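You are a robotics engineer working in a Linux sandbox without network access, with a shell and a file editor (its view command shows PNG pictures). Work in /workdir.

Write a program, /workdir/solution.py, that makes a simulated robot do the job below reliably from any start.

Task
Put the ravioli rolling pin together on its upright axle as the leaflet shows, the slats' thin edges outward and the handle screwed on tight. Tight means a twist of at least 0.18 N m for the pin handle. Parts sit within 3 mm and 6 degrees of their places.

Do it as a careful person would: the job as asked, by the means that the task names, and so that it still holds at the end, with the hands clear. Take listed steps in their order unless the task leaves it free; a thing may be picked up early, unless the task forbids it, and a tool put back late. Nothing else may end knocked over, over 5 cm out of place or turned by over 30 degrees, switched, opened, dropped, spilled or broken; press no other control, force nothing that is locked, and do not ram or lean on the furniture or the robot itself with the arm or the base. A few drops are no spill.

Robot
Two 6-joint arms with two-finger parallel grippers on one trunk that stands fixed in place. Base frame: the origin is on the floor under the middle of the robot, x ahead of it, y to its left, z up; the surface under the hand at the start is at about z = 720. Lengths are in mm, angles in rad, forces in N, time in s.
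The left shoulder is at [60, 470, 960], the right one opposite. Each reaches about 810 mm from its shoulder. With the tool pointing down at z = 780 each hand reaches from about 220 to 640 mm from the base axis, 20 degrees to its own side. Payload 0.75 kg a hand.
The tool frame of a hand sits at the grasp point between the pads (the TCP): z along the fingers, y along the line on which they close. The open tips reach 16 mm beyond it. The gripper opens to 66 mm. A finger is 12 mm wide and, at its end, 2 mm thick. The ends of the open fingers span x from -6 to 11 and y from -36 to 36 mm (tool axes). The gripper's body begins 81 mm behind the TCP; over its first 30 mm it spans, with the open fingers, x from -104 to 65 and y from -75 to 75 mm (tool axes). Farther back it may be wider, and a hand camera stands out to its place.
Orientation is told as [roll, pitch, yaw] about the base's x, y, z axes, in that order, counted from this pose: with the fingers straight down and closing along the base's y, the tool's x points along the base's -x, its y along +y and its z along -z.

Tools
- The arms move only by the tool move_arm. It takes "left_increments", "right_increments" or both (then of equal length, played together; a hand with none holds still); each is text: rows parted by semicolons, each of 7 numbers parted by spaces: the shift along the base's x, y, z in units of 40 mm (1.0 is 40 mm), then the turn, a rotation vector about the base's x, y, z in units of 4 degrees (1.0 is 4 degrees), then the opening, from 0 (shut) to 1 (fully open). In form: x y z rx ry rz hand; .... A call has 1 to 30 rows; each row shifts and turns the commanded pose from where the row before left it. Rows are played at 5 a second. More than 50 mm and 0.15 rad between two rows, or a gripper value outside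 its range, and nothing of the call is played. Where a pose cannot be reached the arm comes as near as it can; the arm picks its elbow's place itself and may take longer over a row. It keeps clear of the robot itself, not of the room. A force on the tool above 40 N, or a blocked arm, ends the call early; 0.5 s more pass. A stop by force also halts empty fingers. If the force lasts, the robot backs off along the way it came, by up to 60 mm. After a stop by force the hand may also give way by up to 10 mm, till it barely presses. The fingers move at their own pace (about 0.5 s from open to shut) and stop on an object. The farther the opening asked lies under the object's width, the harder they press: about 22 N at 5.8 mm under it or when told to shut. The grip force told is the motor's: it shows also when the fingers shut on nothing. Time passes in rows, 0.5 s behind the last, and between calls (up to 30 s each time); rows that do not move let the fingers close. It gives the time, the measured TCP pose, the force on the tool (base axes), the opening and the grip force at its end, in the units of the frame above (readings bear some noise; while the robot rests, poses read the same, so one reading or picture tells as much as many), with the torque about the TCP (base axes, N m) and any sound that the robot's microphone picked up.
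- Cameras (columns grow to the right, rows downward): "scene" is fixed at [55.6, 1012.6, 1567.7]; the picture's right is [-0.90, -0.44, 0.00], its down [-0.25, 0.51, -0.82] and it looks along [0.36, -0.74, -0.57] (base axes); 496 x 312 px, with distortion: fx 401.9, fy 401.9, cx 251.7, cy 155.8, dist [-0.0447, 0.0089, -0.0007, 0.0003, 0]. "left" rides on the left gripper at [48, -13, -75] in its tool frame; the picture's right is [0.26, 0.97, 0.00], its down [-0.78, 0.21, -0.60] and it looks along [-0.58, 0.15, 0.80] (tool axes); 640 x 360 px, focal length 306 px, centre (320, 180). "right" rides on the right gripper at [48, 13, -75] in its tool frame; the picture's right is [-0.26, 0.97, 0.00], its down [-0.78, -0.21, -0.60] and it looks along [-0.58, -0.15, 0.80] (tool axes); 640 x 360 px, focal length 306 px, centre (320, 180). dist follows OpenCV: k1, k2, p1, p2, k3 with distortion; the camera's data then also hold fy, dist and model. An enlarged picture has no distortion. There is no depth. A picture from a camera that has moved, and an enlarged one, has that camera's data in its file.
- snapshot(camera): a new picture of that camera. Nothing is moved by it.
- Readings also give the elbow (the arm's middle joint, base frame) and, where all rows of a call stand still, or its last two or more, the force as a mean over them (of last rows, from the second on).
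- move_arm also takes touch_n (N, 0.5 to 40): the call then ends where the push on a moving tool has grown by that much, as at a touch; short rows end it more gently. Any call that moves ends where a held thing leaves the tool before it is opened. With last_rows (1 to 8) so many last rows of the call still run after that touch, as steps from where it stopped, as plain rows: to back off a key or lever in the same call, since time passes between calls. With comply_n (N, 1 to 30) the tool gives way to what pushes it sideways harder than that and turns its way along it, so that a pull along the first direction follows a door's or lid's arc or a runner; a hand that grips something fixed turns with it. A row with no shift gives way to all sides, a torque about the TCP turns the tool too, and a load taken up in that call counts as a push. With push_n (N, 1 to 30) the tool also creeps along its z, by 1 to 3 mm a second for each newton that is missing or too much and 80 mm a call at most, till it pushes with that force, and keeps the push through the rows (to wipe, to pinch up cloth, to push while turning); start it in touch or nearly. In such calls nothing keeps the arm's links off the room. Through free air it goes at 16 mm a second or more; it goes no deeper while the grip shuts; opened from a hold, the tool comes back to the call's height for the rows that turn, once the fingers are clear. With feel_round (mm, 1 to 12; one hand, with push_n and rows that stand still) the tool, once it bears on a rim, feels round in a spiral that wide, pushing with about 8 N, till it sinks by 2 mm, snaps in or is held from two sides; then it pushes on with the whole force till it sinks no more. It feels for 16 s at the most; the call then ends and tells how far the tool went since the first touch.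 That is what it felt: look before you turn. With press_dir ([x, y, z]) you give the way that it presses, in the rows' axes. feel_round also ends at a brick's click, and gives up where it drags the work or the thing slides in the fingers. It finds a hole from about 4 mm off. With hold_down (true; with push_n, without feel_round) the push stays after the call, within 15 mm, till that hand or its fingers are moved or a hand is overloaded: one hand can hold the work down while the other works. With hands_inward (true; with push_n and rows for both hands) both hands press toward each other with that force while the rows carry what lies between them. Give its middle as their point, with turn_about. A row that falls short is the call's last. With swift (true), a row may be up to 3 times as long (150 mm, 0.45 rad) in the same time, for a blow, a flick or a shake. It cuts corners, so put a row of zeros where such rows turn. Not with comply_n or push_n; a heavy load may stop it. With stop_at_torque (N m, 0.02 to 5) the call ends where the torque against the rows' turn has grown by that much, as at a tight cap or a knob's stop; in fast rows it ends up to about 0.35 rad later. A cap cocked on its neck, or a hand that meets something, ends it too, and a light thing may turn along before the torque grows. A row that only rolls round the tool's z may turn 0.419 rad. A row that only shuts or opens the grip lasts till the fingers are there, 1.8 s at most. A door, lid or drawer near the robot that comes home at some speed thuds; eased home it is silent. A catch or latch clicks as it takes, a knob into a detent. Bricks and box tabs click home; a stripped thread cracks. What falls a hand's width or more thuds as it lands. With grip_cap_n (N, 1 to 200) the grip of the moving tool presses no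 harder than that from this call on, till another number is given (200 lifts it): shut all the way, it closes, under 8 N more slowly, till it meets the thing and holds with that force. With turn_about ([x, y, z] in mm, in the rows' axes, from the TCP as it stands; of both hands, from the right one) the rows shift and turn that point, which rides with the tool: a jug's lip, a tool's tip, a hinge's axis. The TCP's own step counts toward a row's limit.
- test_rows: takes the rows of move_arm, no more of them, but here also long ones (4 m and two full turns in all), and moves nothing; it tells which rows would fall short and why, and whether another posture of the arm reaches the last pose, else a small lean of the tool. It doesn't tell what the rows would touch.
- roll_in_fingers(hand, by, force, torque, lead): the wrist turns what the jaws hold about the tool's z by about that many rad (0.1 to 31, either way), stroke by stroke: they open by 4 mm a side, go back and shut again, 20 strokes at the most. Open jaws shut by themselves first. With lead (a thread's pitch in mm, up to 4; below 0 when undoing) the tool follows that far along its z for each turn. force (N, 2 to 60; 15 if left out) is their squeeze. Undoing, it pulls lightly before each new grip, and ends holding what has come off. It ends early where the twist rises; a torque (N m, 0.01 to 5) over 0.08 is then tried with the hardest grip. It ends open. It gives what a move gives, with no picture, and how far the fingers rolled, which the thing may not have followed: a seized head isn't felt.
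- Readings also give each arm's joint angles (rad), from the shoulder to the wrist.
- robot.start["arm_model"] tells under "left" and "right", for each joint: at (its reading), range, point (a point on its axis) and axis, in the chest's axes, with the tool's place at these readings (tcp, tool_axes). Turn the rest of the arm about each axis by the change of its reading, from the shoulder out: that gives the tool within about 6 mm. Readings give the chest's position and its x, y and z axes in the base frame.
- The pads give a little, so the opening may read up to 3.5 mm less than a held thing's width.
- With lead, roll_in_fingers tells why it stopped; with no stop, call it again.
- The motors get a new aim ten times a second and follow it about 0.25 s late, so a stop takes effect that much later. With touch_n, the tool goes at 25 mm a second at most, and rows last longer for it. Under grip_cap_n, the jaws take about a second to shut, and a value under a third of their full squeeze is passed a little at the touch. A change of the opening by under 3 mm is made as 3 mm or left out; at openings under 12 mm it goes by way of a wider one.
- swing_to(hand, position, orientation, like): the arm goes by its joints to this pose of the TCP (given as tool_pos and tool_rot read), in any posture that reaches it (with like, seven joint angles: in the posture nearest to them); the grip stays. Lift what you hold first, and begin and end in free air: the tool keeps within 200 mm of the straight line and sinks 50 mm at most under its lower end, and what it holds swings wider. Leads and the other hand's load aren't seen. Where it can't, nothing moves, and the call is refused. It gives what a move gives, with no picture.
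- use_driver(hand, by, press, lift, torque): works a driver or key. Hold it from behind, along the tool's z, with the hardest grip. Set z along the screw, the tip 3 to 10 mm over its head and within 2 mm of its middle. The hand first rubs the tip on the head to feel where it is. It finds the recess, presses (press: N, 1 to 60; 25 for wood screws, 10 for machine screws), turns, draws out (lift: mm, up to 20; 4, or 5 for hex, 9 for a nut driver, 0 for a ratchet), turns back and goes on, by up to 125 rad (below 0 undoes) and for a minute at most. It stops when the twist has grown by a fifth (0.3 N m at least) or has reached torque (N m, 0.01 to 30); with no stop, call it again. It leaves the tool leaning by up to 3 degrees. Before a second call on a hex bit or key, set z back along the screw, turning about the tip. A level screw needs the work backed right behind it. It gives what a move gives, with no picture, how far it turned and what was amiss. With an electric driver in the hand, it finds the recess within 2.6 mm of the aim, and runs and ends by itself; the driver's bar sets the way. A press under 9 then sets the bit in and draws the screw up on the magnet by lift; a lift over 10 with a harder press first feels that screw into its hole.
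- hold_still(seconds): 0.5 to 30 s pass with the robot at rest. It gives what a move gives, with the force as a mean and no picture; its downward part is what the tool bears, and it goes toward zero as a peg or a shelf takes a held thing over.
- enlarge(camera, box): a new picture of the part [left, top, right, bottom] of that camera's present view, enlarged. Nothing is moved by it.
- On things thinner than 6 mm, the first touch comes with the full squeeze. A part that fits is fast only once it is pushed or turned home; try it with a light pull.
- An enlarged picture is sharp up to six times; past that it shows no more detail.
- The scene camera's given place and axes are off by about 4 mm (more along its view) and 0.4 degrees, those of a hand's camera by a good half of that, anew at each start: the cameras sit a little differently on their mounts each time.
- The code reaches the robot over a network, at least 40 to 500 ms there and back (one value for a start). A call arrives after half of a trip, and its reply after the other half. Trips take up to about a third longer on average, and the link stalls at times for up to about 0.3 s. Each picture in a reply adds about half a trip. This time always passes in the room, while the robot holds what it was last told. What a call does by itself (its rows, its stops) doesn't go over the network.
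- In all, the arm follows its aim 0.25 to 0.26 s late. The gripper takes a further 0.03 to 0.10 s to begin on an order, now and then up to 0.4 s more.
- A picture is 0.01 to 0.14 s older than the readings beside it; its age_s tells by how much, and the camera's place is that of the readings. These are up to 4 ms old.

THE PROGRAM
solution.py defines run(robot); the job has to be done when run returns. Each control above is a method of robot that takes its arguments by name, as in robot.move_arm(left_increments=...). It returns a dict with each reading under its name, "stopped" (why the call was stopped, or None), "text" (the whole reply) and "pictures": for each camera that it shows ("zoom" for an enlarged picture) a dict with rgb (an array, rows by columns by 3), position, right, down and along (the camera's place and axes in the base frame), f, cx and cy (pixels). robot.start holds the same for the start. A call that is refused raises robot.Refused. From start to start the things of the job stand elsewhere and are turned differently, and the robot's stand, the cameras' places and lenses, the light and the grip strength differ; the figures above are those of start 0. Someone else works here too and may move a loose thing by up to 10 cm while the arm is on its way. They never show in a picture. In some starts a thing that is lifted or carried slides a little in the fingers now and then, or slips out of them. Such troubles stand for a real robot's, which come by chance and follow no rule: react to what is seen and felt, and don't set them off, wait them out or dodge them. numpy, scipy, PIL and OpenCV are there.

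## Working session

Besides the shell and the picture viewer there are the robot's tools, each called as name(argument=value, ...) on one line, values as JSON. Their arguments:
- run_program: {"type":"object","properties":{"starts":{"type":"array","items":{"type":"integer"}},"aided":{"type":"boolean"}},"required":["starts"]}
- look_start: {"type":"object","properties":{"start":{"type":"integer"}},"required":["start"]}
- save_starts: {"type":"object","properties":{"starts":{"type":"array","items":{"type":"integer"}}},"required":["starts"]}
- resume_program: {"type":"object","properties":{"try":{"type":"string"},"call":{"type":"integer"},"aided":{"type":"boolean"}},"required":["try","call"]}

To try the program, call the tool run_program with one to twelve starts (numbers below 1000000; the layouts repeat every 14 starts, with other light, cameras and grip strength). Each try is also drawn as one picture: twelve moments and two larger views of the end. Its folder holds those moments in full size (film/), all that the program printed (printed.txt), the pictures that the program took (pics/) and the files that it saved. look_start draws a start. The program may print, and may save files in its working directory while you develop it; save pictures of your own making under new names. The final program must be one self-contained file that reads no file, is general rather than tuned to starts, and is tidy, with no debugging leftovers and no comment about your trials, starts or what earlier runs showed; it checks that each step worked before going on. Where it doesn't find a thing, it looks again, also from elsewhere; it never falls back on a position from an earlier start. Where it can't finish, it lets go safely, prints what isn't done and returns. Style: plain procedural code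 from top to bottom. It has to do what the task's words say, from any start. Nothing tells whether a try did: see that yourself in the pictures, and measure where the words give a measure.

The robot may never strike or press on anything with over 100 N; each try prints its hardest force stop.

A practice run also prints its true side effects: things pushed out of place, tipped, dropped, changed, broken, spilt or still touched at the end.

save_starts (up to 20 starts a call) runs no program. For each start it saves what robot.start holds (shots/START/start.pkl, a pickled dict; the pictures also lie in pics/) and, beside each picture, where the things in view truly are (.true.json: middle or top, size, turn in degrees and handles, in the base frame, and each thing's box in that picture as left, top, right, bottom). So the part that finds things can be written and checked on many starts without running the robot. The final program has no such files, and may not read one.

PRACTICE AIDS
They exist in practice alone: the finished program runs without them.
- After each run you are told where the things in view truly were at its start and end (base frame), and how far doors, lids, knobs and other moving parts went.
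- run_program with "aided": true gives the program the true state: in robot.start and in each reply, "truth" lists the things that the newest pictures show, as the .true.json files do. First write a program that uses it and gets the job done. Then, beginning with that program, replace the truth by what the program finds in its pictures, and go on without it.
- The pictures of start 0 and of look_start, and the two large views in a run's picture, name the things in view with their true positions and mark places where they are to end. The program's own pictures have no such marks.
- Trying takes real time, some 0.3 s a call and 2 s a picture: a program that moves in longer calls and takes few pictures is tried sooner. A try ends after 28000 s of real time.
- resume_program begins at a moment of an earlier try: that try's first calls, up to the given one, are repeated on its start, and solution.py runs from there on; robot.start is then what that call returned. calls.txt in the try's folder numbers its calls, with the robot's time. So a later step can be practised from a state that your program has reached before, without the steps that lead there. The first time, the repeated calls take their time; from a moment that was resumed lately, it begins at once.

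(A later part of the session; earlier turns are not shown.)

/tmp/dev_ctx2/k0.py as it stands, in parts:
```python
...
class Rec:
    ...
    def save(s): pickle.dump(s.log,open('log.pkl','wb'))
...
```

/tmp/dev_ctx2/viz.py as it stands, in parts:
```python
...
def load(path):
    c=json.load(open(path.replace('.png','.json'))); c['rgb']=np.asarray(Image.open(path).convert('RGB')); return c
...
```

```bash
cd /workdir; for n in 564 650 727 797; do cat runs/032_start49/pics/${n}_zoom.json; echo; done; grep -n "def go_to_see" -A32 solution.py
```

```text
{"position": [462.3, 52.7, 1106.1], "right": [0.5378, -0.8113, 0.2293], "down": [-0.8219, -0.5651, -0.072], "along": [0.188, -0.1499, -0.9707], "f": 715.1, "cx": 330.5, "cy": 404.4, "age_s": 0.017}
{"position": [460.7, 54.8, 1115.9], "right": [0.5325, -0.8078, 0.2528], "down": [-0.823, -0.5639, -0.0683], "along": [0.1978, -0.1717, -0.9651], "f": 758.8, "cx": 344.8, "cy": 404.5, "age_s": 0.028}
{"position": [500.9, 171.2, 1111.6], "right": [-0.6757, -0.6894, 0.2611], "down": [-0.7335, 0.5936, -0.3312], "along": [0.0733, -0.4153, -0.9067], "f": 744.1, "cx": 340.7, "cy": 379.5, "age_s": 0.031}
{"position": [501.2, 172.9, 1113.1], "right": [-0.6932, -0.6754, 0.2515], "down": [-0.7174, 0.613, -0.3311], "along": [0.0694, -0.4099, -0.9095], "f": 749.1, "cx": 338.4, "cy": 386.9, "age_s": 0.038}
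1186:def go_to_see(robot, hand, point, distance, heading, tilt, spare=25):
1187-    """Bring a hand's camera to look at a point, as nearly as can be toward a heading, tilted from straight down.
1188-
1189-    Empty fingers are opened, for shut ones hide much of the picture.
1190-    """
1191-    options, mount = [], inverse(camera_in_tool(hand))
1192-    wanted = tool_axes(heading, tilt, False)[:, 2]
1193-    for spread in np.linspace(0, 0.9, 900):
1194-        along = unit(wanted + spread * DICE.normal(size=3))
1195-        axes = tool_axes(np.arctan2(along[1], along[0]), np.arccos(-along[2]), False) @ turn(2, DICE.uniform(-np.pi, np.pi))
1196-        eye = point - distance * (1 + 0.4 * abs(spread * DICE.normal())) * along
1197-        for joints in postures(hand, pose(eye, axes) @ mount):
1198-            if joint_room(hand, joints) > 0.1 and 0.2 < abs(joints[4]) < 1.7:
1199-                cost = 5 * np.linalg.norm(along - wanted) + 2 * np.linalg.norm(eye - point) / distance
1200-                options.append((cost + 0.25 * np.linalg.norm(joints - true_joints(hand)), joints, eye))
1201-    gap = None if load_of(hand) else OPEN
1202-    good = (joints for _, joints, eye in sorted(options, key=lambda option: option[0])
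1203-            if clearance(hand, joints, gap, loaded=True) > 22 and sight_is_free(eye, point, spare))
1204-    if not any(try_travel(robot, hand, joints) for joints in itertools.islice(good, 4)):
1205-        raise Trouble("the %s camera can't get a view" % hand)
1206-    if gap and ARMS[hand]["opening"] < OPEN:
1207-        set_fingers(robot, hand, OPEN)
1208-
1209-
1210-def look(robot, hand):
1211-    """Check all things in a hand camera's view, give up those that are gone, and find those not known."""
1212-    view = take_picture(robot, hand)
1213-    observe_all(hand, view)
1214-    for thing in [thing for thing in THINGS if thing["missed"] > 1 and thing["state"] == "loose"]:
1215-        forget(thing)
1216-    discover(hand, view)
1217-    return view
1218-
```

View /workdir/pics/ends032.png

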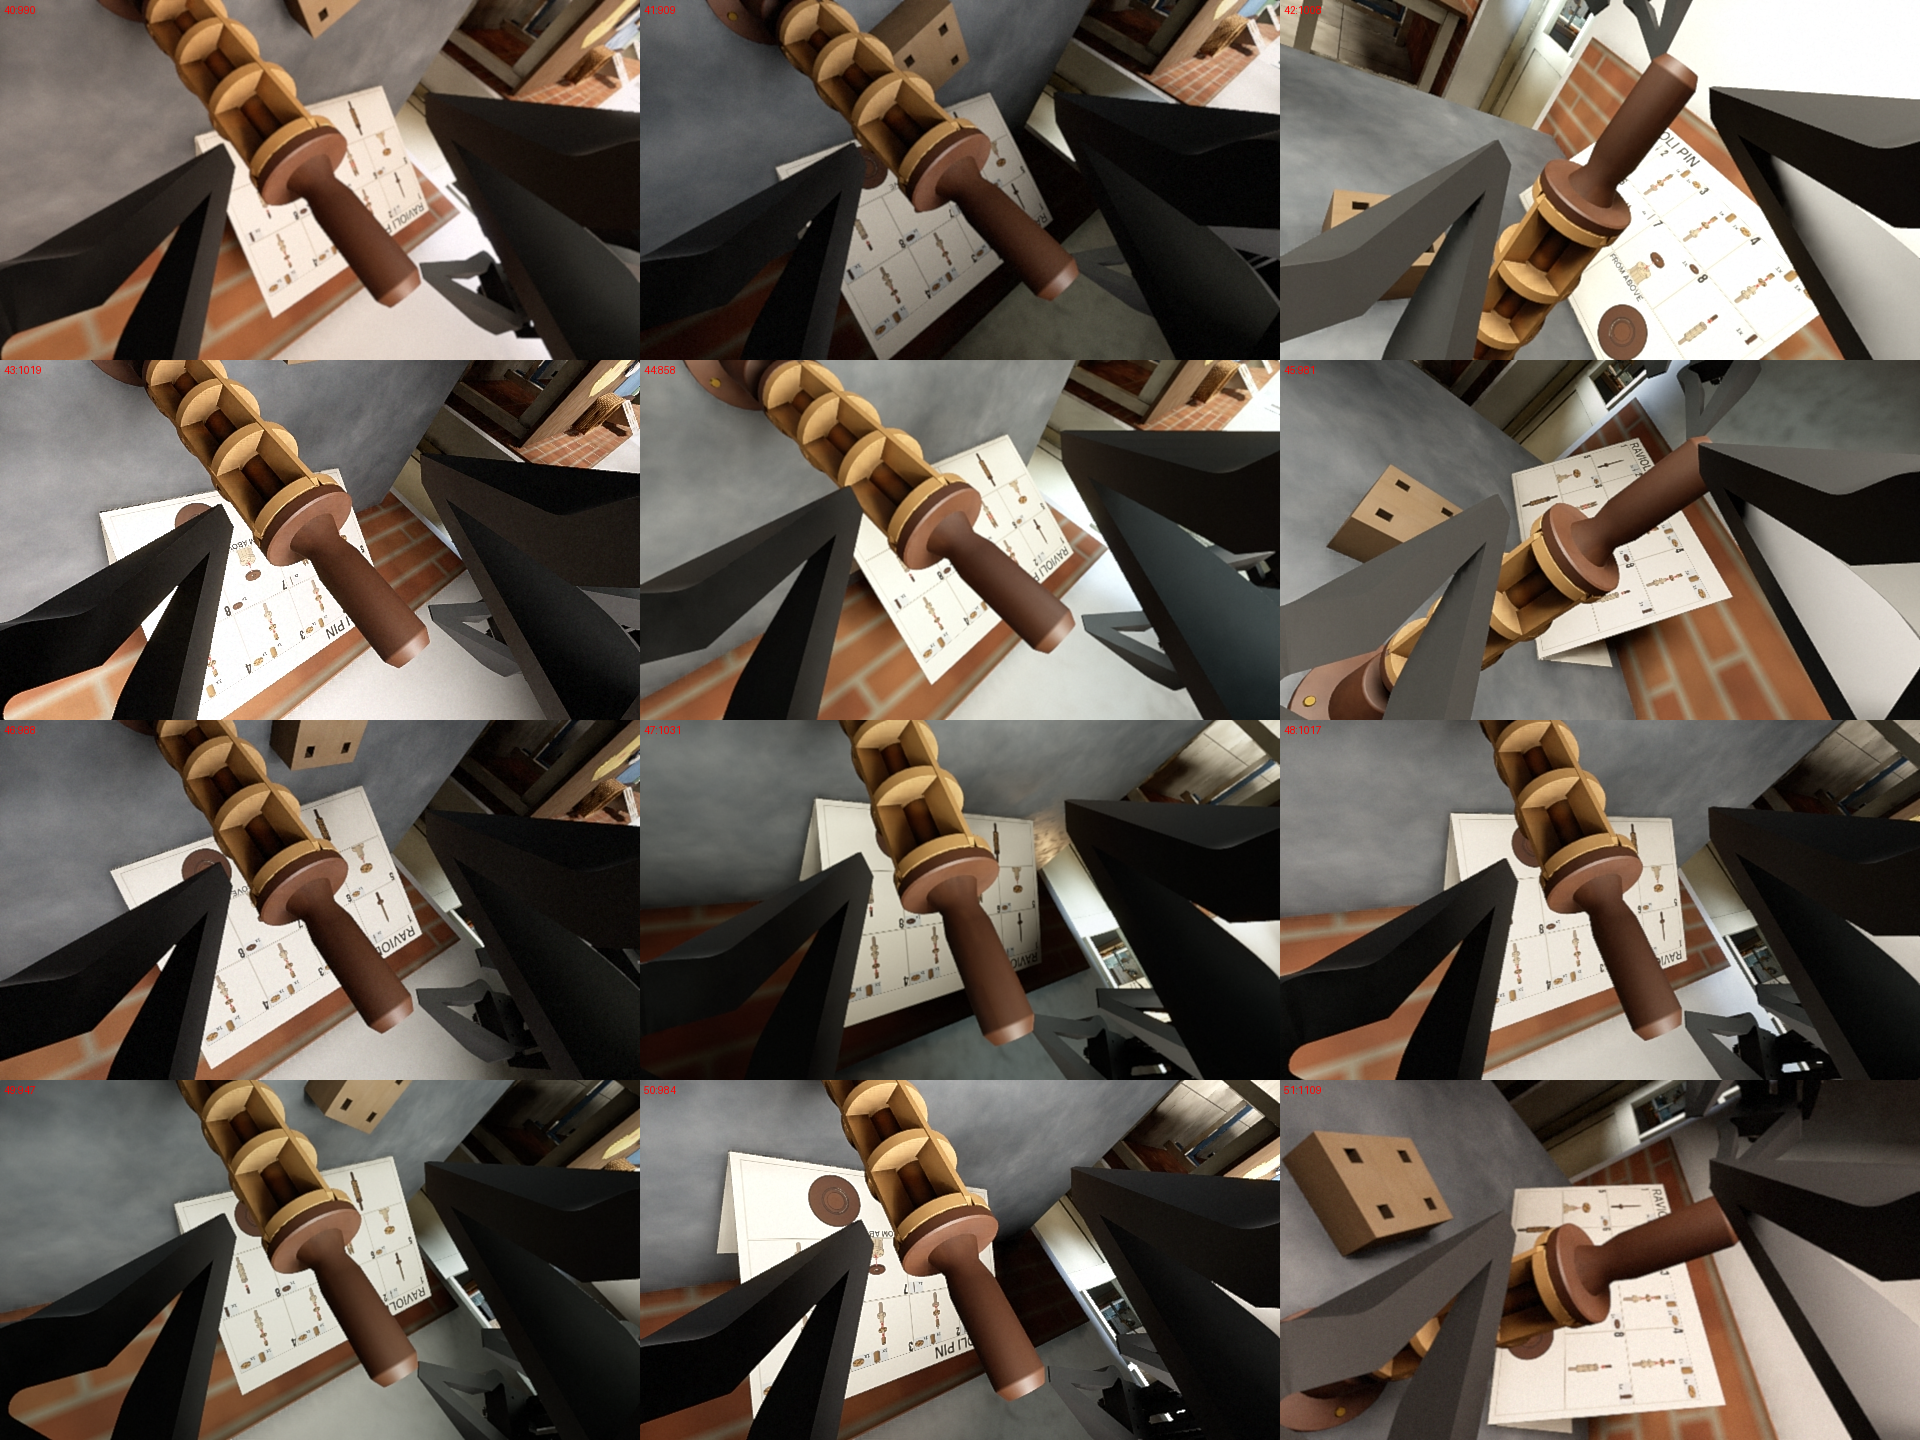

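```bash
cd /workdir; cat > dev/t40.py <<'E'
import glob, sys, json, os, numpy as np
from PIL import Image, ImageDraw
num=lambda p:int(os.path.basename(p).split('_')[0])
tiles=[]
for s in range(40,52):
    d=f'runs/032_start{s}/pics'
    zs=sorted(glob.glob(d+'/*_zoom.png'), key=num)
    good=[]
    for z in zs:
        j=json.load(open(z.replace('.png','.json'))); w,h=Image.open(z).size
        p=np.array(j['position'])
        a=np.array(j['along'])+np.array(j['right'])*(w/2-j['cx'])/j['f']+np.array(j['down'])*(h/2-j['cy'])/j['f']; a/=np.linalg.norm(a)
        t=(968-p[2])/a[2]; q=p+t*a
        if a[2]<-0.65 and 145<t<260 and abs(q[0]-535)<22 and min(abs(q[1]-20),abs(q[1]-70))<22 and num(z)>500: good.append(z)
    print(s,[num(z) for z in good])
    z=good[-1]
    im=Image.open(z).convert('RGB'); w,h=im.size; im=im.crop((w//2-h//2,0,w//2+h//2,h)).resize((440,440),Image.LANCZOS); ImageDraw.Draw(im).text((4,4),f'{s}:{num(z)}',fill=(255,0,0)); tiles.append(im)
M=Image.new('RGB',(440*4,440*3))
for i,t in enumerate(tiles): M.paste(t,((i%4)*440,(i//4)*440))
M.save('pics/tops032.png')
E
python3 dev/t40.py
```

```text
40 [553, 751, 842, 864, 899]
41 [560, 564, 654, 763]
42 [507, 909]
43 [560, 844, 867, 869, 912, 922]
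44 [617, 712, 730, 766]
45 [541, 850]
46 [524, 859, 895]
47 [530, 724, 860, 935]
48 [547, 658, 916]
49 [564, 650, 727, 797, 823, 825]
50 [605, 682, 898]
51 [559, 963, 985, 1021]
```

View /workdir/pics/tops032.png

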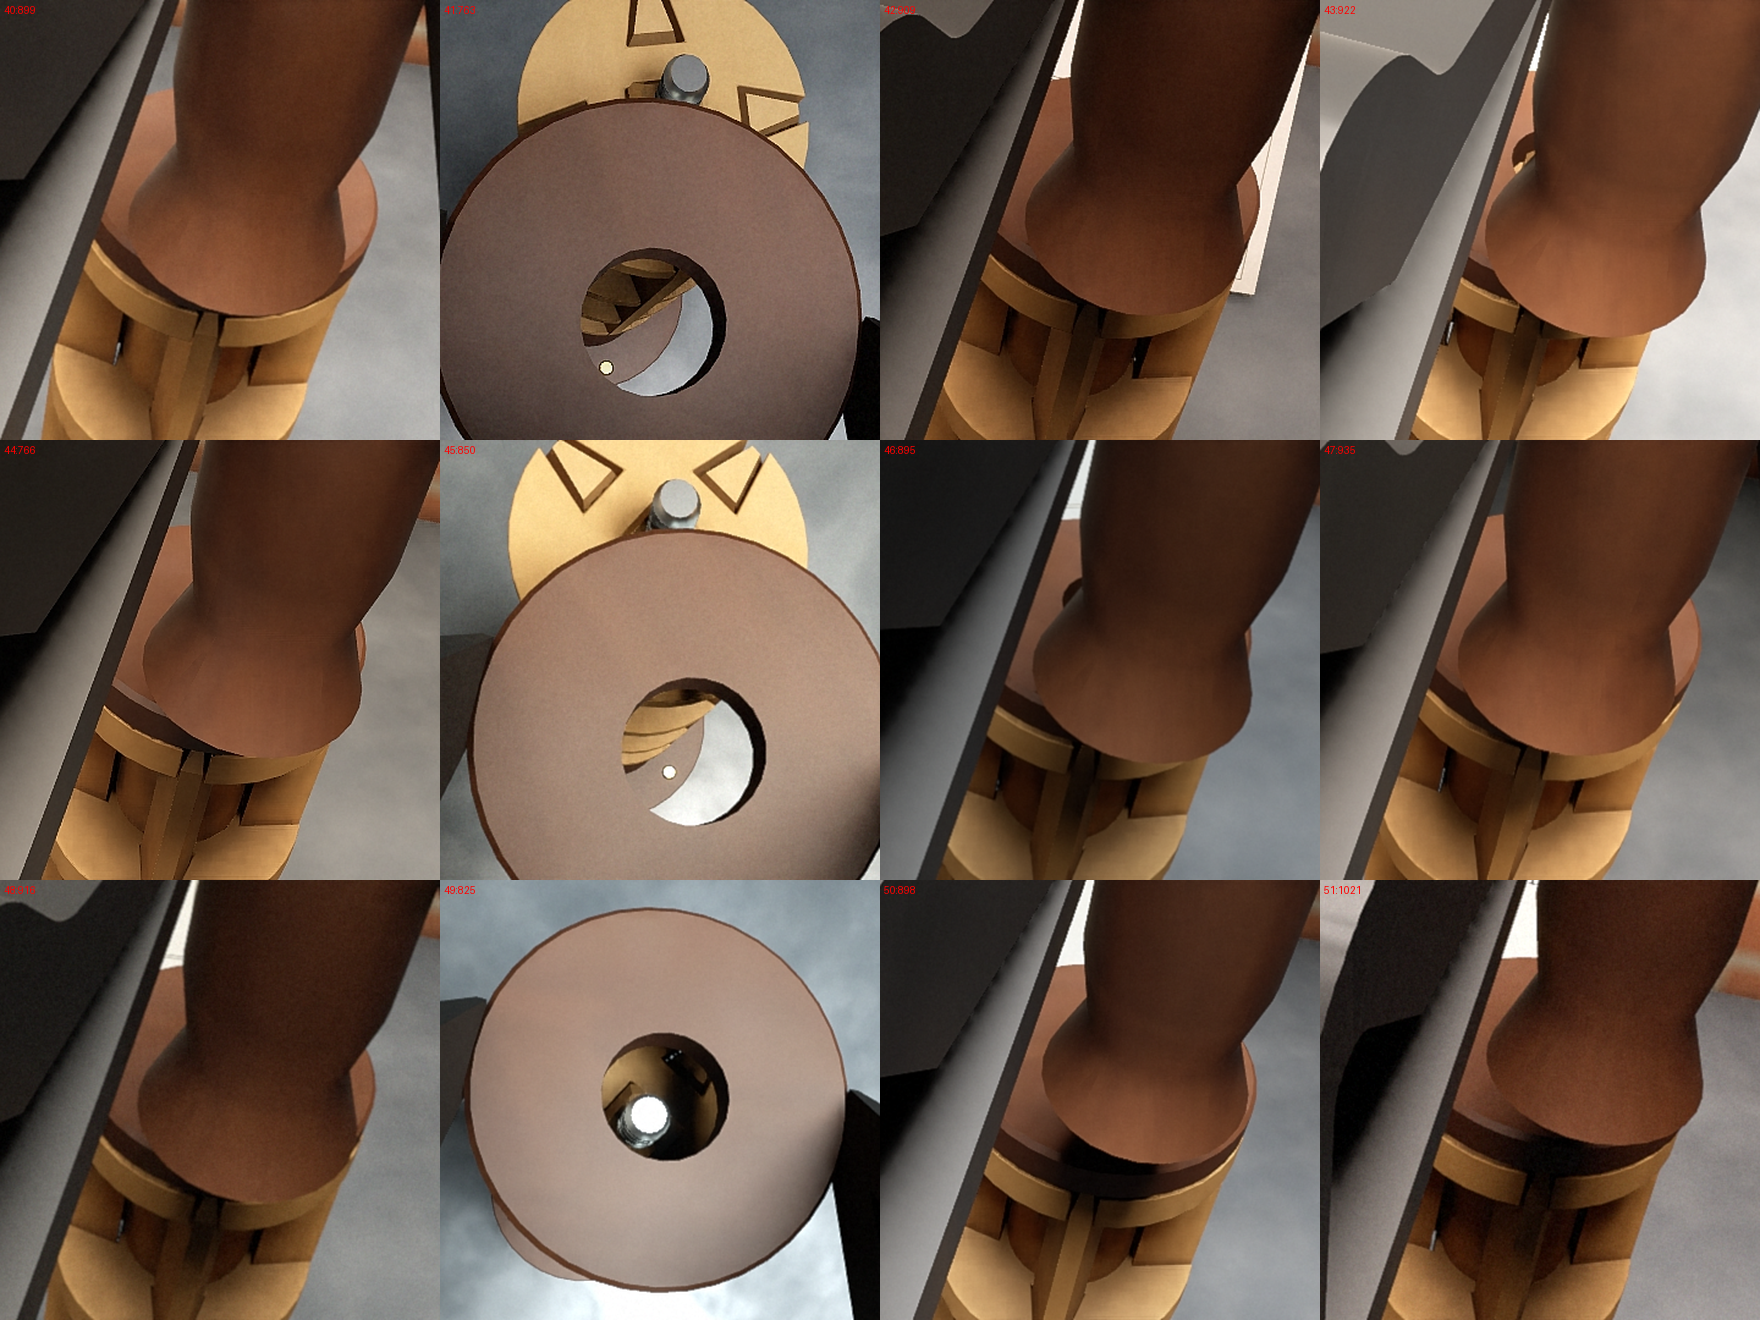

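```bash
cd /workdir; python3 - <<'E'
from PIL import Image, ImageDraw
pick={40:837,41:741,42:850,43:838,44:712,45:828,46:827,47:839,48:852,49:797,50:840,51:963}
M=Image.new('RGB',(440*4,440*3))
for i,(s,n) in enumerate(pick.items()):
    im=Image.open(f'runs/032_start{s}/pics/{n}_zoom.png').convert('RGB'); w,h=im.size
    im=im.crop((w//2-h//2,0,w//2+h//2,h)).resize((440,440),Image.LANCZOS); ImageDraw.Draw(im).text((4,4),f'{s}:{n}',fill=(255,0,0)); M.paste(im,((i%4)*440,(i//4)*440))
M.save('pics/tops032b.png')
E
```

```text
(no output)
```

View /workdir/pics/tops032b.png

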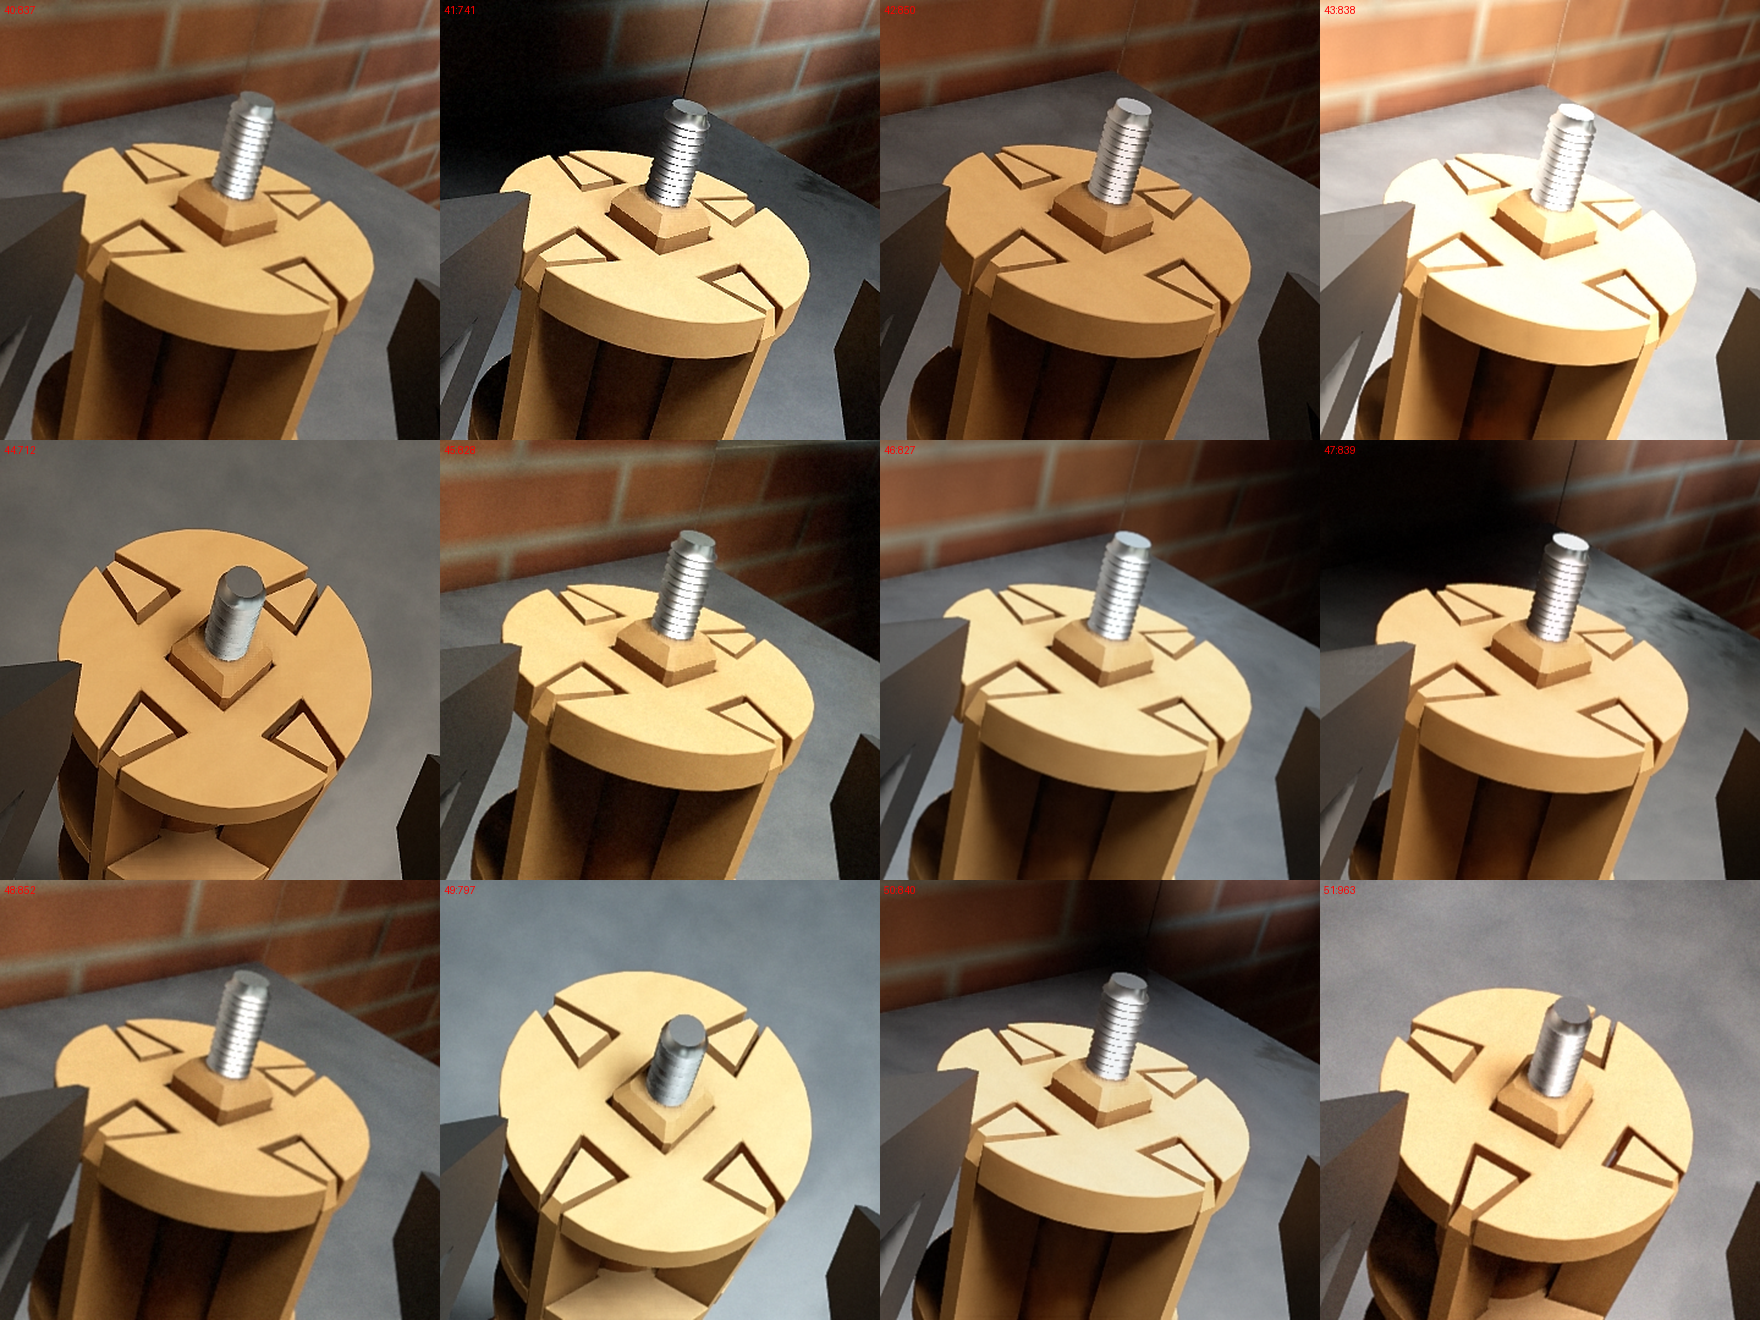

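```bash
cd /workdir; cat runs/032_start*/calls.txt | awk '{$1="";$2="";print}' | sort | uniq -c; grep -n "LOST" solution.py; grep -n "^def survey" -A42 solution.py; grep -n "^SURVEY" -A6 solution.py; grep -n "^def play" -A48 solution.py
```

```text
   1191   s enlarge
   6157   s move_arm
    842   s snapshot
   2925   s swing_to
455:LOST = []
635:    LOST.append(np.clip(thing_pose(thing)[:2, 3], [260, -550], [640, 550]))
1281:    near = [(HANDS[int(place[1] < 0)], place, heading) for heading in (0.0, 1.0, -1.0) for place in LOST]
1286:    LOST.clear()
1688:        if LOST or not things_of("holder") or not things_of(kind, "loose", "stored"):
1279:def survey(robot, least=0):
1280-    """Look over the table until everything is found: where things were lost, then from at least so many other places."""
1281-    near = [(HANDS[int(place[1] < 0)], place, heading) for heading in (0.0, 1.0, -1.0) for place in LOST]
1282-    for number, (hand, place, heading) in enumerate(near + SURVEY):
1283-        if number >= least and not missing_kinds():
1284-            break
1285-        look_over(robot, hand, place, heading, 400 if number < 6 or not things_of("axle") else 300)
1286-    LOST.clear()
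1287-
1288-
1289-# ---------------------------------------------------------------- planning grips
1290-
1291-PAD = np.array([2.0, 0.0, 11.5])
1292-OPENINGS = {"disc": OPEN, "collar": OPEN, "sleeve": 52, "handle": 52, "slat": 34}
1293-RELEASES = dict(OPENINGS, slat=22)
1294-HALF_LENGTHS = {"disc": 4, "collar": 4, "sleeve": 20, "handle": 40, "slat": 76}
1295-HOVER = 50 * UP
1296-SLAT_LEANS = (55, 62, 70, 78)
1297-SLAT_BURDEN = 8.6  # N, from the force read and the arm's sag: its friction and half of the holder's weight
1298-
1299-
1300-def tool_for(point, azimuth, lean, camera_above):
1301-    """The tool pose that has the pads at a point."""
1302-    return pose(point, tool_axes(azimuth, lean, camera_above)) @ pose(-PAD)
1303-
1304-
1305-def over_table(tool, kind):
1306-    """A tool pose at a part, raised till the open fingers' ends clear the table."""
1307-    corners = [(x, side * OPENINGS[kind] / 2, 16) for x in (-1.8, 9) for side in (1, -1)]
1308-    return shifted(tool, UP * max(0, TABLE + 1.2 - carry(tool, corners)[:, 2].min()))
1309-
1310-
1311-def grips(thing):
1312-    """Tool poses at which the jaws could take a thing from the table or the holder."""
1313-    frame, kind = thing["frame"], thing["kind"]
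1314-    across, along = np.arctan2(frame[1, 1], frame[0, 1]), np.arctan2(frame[1, 2], frame[0, 2])
1315-    if kind == "slat" and abs(frame[2, 2]) > 0.7:
1316-        holds = [(frame[:3, 3] + 62 * np.sign(frame[2, 2]) * frame[:3, 2], across + side) for side in (0, np.pi)]
1317-        leans = SLAT_LEANS
1318-    elif abs(frame[2, 2]) > 0.7:
1319-        point = frame[:3, 3] + {"sleeve": 5, "handle": 8}.get(kind, 0) * UP
1320-        holds = [(point, azimuth) for azimuth in np.radians(np.arange(0, 360, 7.5))]
1321-        leans = {"sleeve": (45, 38, 30, 20), "handle": (50, 60, 70)}.get(kind, (40, 47, 35, 30, 25, 15))
1169:SURVEY = [("left", (480, 200), -0.5), ("right", (480, -120), 0.5), ("left", (420, 420), 0.2), ("right", (400, -260), -0.2),
1170-          ("left", (380, 120), -1.2), ("right", (400, 0), 1.2), ("left", (620, 330), 0.0), ("right", (620, -150), 0.3),
1171-          ("left", (300, 330), 2.5), ("right", (300, -150), -2.5), ("left", (640, 120), -0.6), ("left", (560, 540), 0.5),
1172-          ("right", (580, -400), -0.3), ("left", (300, 560), 1.5), ("right", (300, -480), -1.5), ("right", (660, 40), 0.9)]
1173-
1174-
1175-def park(robot, hand):
1063:def play(robot, hand, commands, openings=None):
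1064-    """Send joint commands as rows, split where they are too long; the fingers' opening stays unless it is given for each."""
1065-    arm = ARMS[hand]
1066-    way = np.vstack([arm["command"], commands])
1067-    shifts, turns = steps_between(hand, way)
1068-    counts = np.maximum(np.linalg.norm(shifts, axis=1) / 40, np.linalg.norm(turns, axis=1) / 0.14).astype(int) + 1
1069-    commands = np.vstack([np.linspace(last, ahead, count + 1)[1:] for last, ahead, count in zip(way, way[1:], counts)])
1070-    openings = np.repeat(np.broadcast_to(arm["opening"] if openings is None else openings, len(counts)), counts)
1071-    for first in range(0, len(commands), 30):
1072-        batch = slice(first, first + 30)
1073-        shifts, turns = steps_between(hand, np.vstack([arm["command"], commands[batch]]))
1074-        rows = np.c_[shifts / 40, np.degrees(turns) / 4, openings[batch] / OPEN]
1075-        text = "; ".join(" ".join("%.5f" % value for value in row) for row in rows)
1076-        try:
1077-            reply = robot.move_arm(**{hand + "_increments": text})
1078-        except robot.Refused as refusal:
1079-            raise Trouble("the %s arm can't go on: %s" % (hand, refusal))
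1080-        arm["opening"] = openings[batch][-1]
1081-        finish_move(reply, hand, commands[batch][-1])
1082-
1083-
1084-def take_command(robot, hand):
1085-    """After a stop the commanded pose is not known: set it anew."""
1086-    if ARMS[hand]["command"] is None:
1087-        swing(robot, hand, true_joints(hand))
1088-
1089-
1090-def trace(robot, hand, tools):
1091-    """Lead the tool through true poses."""
1092-    take_command(robot, hand)
1093-    path = follow(hand, true_joints(hand), tools)
1094-    if len(path) < len(tools):
1095-        raise Trouble("the %s arm can't reach" % hand)
1096-    commands = commands_along(hand, path)
1097-    play(robot, hand, np.vstack([commands, commands[-1]]))
1098-
1099-
1100-def glide(robot, hand, goal, step=10):
1101-    trace(robot, hand, straight(tool_pose(hand), goal, step))
1102-
1103-
1104-def misses(hand, goal, point, upward):
1105-    """How far a point of the tool is from its goal, and how each joint moves it.
1106-
1107-    Height counts by the share upward, and a turn over a lever of 30 mm.
1108-    """
1109-    tool, weights = tool_pose(hand), np.array([1, 1, upward, 30, 30, 30])
1110-    place = carry(tool, point)
1111-    miss = np.r_[carry(goal, point) - place, Rotation.from_matrix(goal[:3, :3] @ tool[:3, :3].T).as_rotvec()]
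```

```bash
cd /workdir; cat > dev/t41.py <<'E'
import glob, sys, json, os, numpy as np
from PIL import Image
num=lambda p:int(os.path.basename(p).split('_')[0])
for s in range(40,52):
    d=f'runs/032_start{s}/pics'
    out=[]
    for z in sorted(glob.glob(d+'/*.png'), key=num):
        n=num(z); cam=z[:-4].split('_')[-1]
        if cam=='scene' or n==0: continue
        j=json.load(open(z.replace('.png','.json'))); w,h=Image.open(z).size
        p=np.array(j['position'])
        a=np.array(j['along'])+np.array(j['right'])*(w/2-j['cx'])/j['f']+np.array(j['down'])*(h/2-j['cy'])/j['f']; a/=np.linalg.norm(a)
        t=(720-p[2])/a[2]; q=p+t*a
        if cam!='zoom' and 330<t<560 and a[2]<-0.75 and p[2]>1020 and n>30:
            # far from the axle top?
            top=np.array([535,45,960]); dist=np.linalg.norm(top-p)
            if dist>215: out.append(f'{n}{cam[0]}({q[0]:.0f},{q[1]:.0f};{t:.0f})')
    print(s,' '.join(out))
E
python3 dev/t41.py; sed -n 628,640p solution.py; grep -n "^def finish_move" -A26 solution.py; grep -n "^def give_up_place" -A10 solution.py;  grep -n "^def look_over" -A16 solution.py
```

```text
40 33r(399,-5;425)
41 34r(407,31;449)
42 31r(408,-17;423)
43 33r(411,23;442) 342l(514,131;345) 412r(429,-102;422) 468l(493,167;438) 470l(521,126;348)
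44 31r(389,-2;429)
45 31r(403,1;430)
46 32r(399,31;448)
47 32r(383,17;439) 59r(311,-48;430)
48 36r(431,36;449)
49 32r(400,-24;405) 452l(576,237;333)
50 33r(407,33;442) 87l(355,73;424) 228l(323,108;424) 235l(338,57;429)
51 
        cov[:, span] = cov[:, span] @ change.T
        thing["frame"], slopes[span] = after, adjoint(inverse(after) @ frame)
    cov += slopes @ doubt @ slopes.T


def forget(thing):
    """Give a thing up, and note where the search for it should begin."""
    LOST.append(np.clip(thing_pose(thing)[:2, 3], [260, -550], [640, 550]))
    THINGS[:] = [other for other in THINGS if other is not thing]
    thing["state"] = "lost"


def things_of(kind, *states):
956:def finish_move(reply, hand, command):
957-    """Take in a move's reply, and see that it ran to its end and that the hand still has its load."""
958-    arm, load = ARMS[hand], load_of(hand)
959-    take_in(reply)
960-    arm["command"] = None if reply["stopped"] else command
961-    if load and arm["gap"] < 0.45 * WIDTHS[load["kind"]]:
962-        forget(load)
963-        raise Trouble("the %s slipped out of the fingers" % load["kind"])
964-    if reply["stopped"]:
965-        raise Trouble("the %s arm was stopped: %s" % (hand, reply["stopped"]))
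966-
967-
968-def swing(robot, hand, joints):
969-    """Go to true joint angles by the joints; in two halves where the robot finds no way."""
970-    command = commands_along(hand, [joints])[0]
971-    tool = forward(hand, command)[0]
972-    try:
973-        reply = robot.swing_to(hand=hand, position=tool[:3, 3].tolist(), like=np.insert(command, 2, 0).tolist(),
974-                               orientation=Rotation.from_matrix(tool[:3, :3] @ TOOL_DOWN).as_euler("xyz").tolist())
975-    except robot.Refused as refusal:
976-        if abs(joints - true_joints(hand)).max() < 0.1:
977-            raise Trouble("the %s arm can't go on: %s" % (hand, refusal))
978-        swing(robot, hand, (joints + true_joints(hand)) / 2)
979-        return swing(robot, hand, joints)
980-    finish_move(reply, hand, command)
981-
982-
1226:def give_up_place(thing):
1227-    """A thing is not where it was: forget it. The holder and the slats in it go together."""
1228-    for gone in [thing] if thing["state"] == "loose" else holder_and_slats():
1229-        forget(gone)
1230-    raise Trouble("the %s is not where it was" % thing["kind"])
1231-
1232-
1233-def find_facing(view, slat):
1234-    """Tell from a close view of a slat's top whether it is there, and which way its thin edge faces."""
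1235-    fits = try_turns("left", view, slat, QUARTERS)
1236-    if fits[0][0] > 0.55 and fits[0][0] > 1.15 * fits[1][0]:
1268:def look_over(robot, hand, place, heading, distance):
1269-    """Look down at a place on the table, if the hand's camera can get there."""
1270-    if not load_of(other_hand(hand)) and np.hypot(*(tool_pose(other_hand(hand))[:2, 3] - place)) < 350:
1271-        park(robot, other_hand(hand))
1272-    try:
1273-        go_to_see(robot, hand, np.r_[place, TABLE + 30], distance, heading, 0.45, 150)
1274-    except Trouble:
1275-        return
1276-    look(robot, hand)
1277-
1278-
1279-def survey(robot, least=0):
1280-    """Look over the table until everything is found: where things were lost, then from at least so many other places."""
1281-    near = [(HANDS[int(place[1] < 0)], place, heading) for heading in (0.0, 1.0, -1.0) for place in LOST]
1282-    for number, (hand, place, heading) in enumerate(near + SURVEY):
1283-        if number >= least and not missing_kinds():
1284-            break
```

```bash
cd /workdir; cat > dev/t42.py <<'E'
# every approach to a part = a full picture followed by two zooms; montage of the first zoom of each
import glob, sys, json, os, numpy as np
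from PIL import Image, ImageDraw
num=lambda p:int(os.path.basename(p).split('_')[0])
rows=[]
for s in range(40,52):
    d=f'runs/032_start{s}/pics'
    ps=[z for z in sorted(glob.glob(d+'/*.png'), key=num) if num(z)>0]
    js=[json.load(open(z.replace('.png','.json'))) for z in ps]
    row=[]
    for i,z in enumerate(ps[:-1]):
        if z.endswith('zoom.png') or not ps[i+1].endswith('zoom.png'): continue
        p,q=np.array(js[i]['position']),np.array(js[i+1]['position'])
        a,b=np.array(js[i]['along']),np.array(js[i+1]['along'])
        if np.hypot(*(p-q)[:2])<25 and 15<p[2]-q[2]<75 and a@b>0.99:
            row.append((num(z),z[:-4].split('_')[-1][0],ps[i+1],q))
    print(s,len(row),' '.join(f'{n}{h}' for n,h,_,_ in row))
    rows.append((s,row))
T=96
for part in (0,1):
    rs=rows[part*6:part*6+6]
    C=12; T=160
    M=Image.new('RGB',(C*T,len(rs)*2*T))
    for r,(s,row) in enumerate(rs):
        for i,(n,h,z,q) in enumerate(row[:24]):
            im=Image.open(z).convert('RGB'); w,hh=im.size
            im=im.crop((w//2-hh//2,0,w//2+hh//2,hh)).resize((T,T),Image.LANCZOS)
            im=im.point(lambda v:int(255*(v/255)**0.75))
            ImageDraw.Draw(im).text((2,2),f'{s}:{n}{h}',fill=(255,0,0)); M.paste(im,((i%C)*T,(2*r+i//C)*T))
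    M.save(f'pics/picks032_{part}.png')
E
python3 dev/t42.py
```

```text
40 20 70l 112l 148l 193l 227r 265l 307l 332l 362l 405r 435l 482l 500r 559l 666l 684r 757l 783r 848l 883l
41 18 49l 85l 126l 168l 207r 244l 282l 324r 353l 399l 418r 484l 507r 571l 662l 684r 748l 792l
42 20 47l 104l 152r 187l 221l 255r 287l 324l 355r 385l 427l 444r 512l 528r 594l 613r 705l 723r 855l 893l
43 20 50l 93l 153l 199l 238r 270l 318l 346l 390r 422l 478l 494r 567l 584r 655l 670r 757l 781r 849l 892l
44 17 47l 87l 130l 172l 215l 259l 303r 336l 381l 470l 487r 545l 566r 622l 638r 716l 750l
45 19 47l 87l 134r 168l 201l 240r 276l 313l 359r 390l 434l 463l 550l 648l 667r 753l 771r 833l 866l
46 18 49l 88l 140l 181l 222r 256l 310l 357r 393l 446l 463r 529l 547r 618l 635r 757l 832l 879l
47 20 67l 108l 147l 188l 232r 267l 302l 346r 381l 440l 463l 480r 535l 551r 632l 648r 730l 844l 883l 918l
48 18 53l 99l 142l 195l 236r 268l 317l 363r 398l 449l 471l 499r 552l 574r 664l 769l 858l 900l
49 19 48l 91l 138l 194l 239r 269l 305l 349r 381l 431l 456l 478r 572l 587r 657l 732l 750r 802l 841l
50 22 59r 92l 134l 183r 238l 279l 323r 352l 392l 429r 474l 518l 539l 558r 611l 627r 690l 711r 769l 783r 849l 877l
51 23 47l 84l 133r 168l 210l 256r 287l 322l 358r 387l 426l 450l 467r 565l 592l 618r 684l 712l 784l 820l 845r 969l 1005l
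```

View /workdir/pics/picks032_0.png

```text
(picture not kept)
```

View /workdir/pics/picks032_1.png

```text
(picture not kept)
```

```bash
cd /workdir; cat > dev/t43.py <<'E'
import glob, sys, os
from PIL import Image, ImageDraw
num=lambda p:int(os.path.basename(p).split('_')[0])
spans=[(51,770,835),(43,388,424),(43,455,480),(47,36,70),(50,57,94),(50,180,240)]
tiles=[]
for s,a,b in spans:
    for z in sorted(glob.glob(f'runs/032_start{s}/pics/*.png'),key=num):
        if a<=num(z)<=b:
            im=Image.open(z).convert('RGB'); im.thumbnail((320,180)); im=im.point(lambda v:int(255*(v/255)**0.8))
            t=Image.new('RGB',(320,180)); t.paste(im,(0,0)); ImageDraw.Draw(t).text((2,2),f'{s}:{os.path.basename(z)[:-4]}',fill=(255,0,0)); tiles.append(t)
C=6
M=Image.new('RGB',(320*C,180*((len(tiles)+C-1)//C)))
for i,t in enumerate(tiles): M.paste(t,((i%C)*320,(i//C)*180))
M.save('pics/events032.png'); print(len(tiles))
E
python3 dev/t43.py; sed -n 1530,1572p solution.py
```

```text
53
def plan_put_down(hand, thing):
    """A pose on a free spot of the table for a held thing, where both arms reach it, and the joint angles above."""
    options = []
    for x, y in DICE.uniform([300, -120], [470, 200], (40, 2)):
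        room = min(np.hypot(*(thing_pose(other)[:2, 3] - [x, y])) - 45 * (other["state"] != "loose")
                   for other in THINGS if other is not thing)
        options.append((min(room, 110) - 0.2 * np.hypot(x - 380, y - 60), x, y))
    rests = [rest for rest in RESTS if rest[0] == thing["kind"]]
    for least, (_, height, axes, _), (_, x, y) in itertools.product((0.8, 0.1), rests, sorted(options, reverse=True)):
        frames = [pose([x, y, TABLE + height], turn(2, yaw) @ axes @ flip)
                  for yaw in np.radians(np.arange(0, 360, 15)) for flip in flips(thing["kind"])]
        tools = [over_table(shifted(frame @ inverse(thing["frame"]), UP), thing["kind"]) for frame in frames]
        rating, above, frame = max(((*rate_approach(hand, thing, tool), frame) for tool, frame in zip(tools, frames)),
                                   key=lambda option: option[0])
        if rating > least:
            return frame, above
    raise Trouble("no free spot for the %s" % thing["kind"])


def put_down(robot, hand, thing):
    """Set a held thing on the table."""
    find_load(robot, thing, hand)
    frame, above = plan_put_down(hand, thing)
    travel(robot, hand, above)
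    look(robot, hand)
    find_load(robot, thing, hand)
    glide(robot, hand, shifted(frame @ inverse(thing["frame"]), 6 * UP))
    glide(robot, hand, shifted(frame @ inverse(thing["frame"]), -4 * UP), 4)
    frame[:2, 3] = thing_pose(thing)[:2, 3]
    relax(robot, hand)
    put(thing, frame, table_doubt(frame, 2, 0.05))
    thing["state"] = "loose"
    set_fingers(robot, hand, OPENINGS[thing["kind"]])
    glide(robot, hand, shifted(tool_pose(hand), HOVER))
    look(robot, hand)


# ---------------------------------------------------------------- getting at the parts

HOLDER_HOME = np.zeros(3)
HOLDER_SHIFT, HOLDER_TURN, EASY = 38, 0.38, 0.6
DRAG_DEPTH = 68 * UP
```

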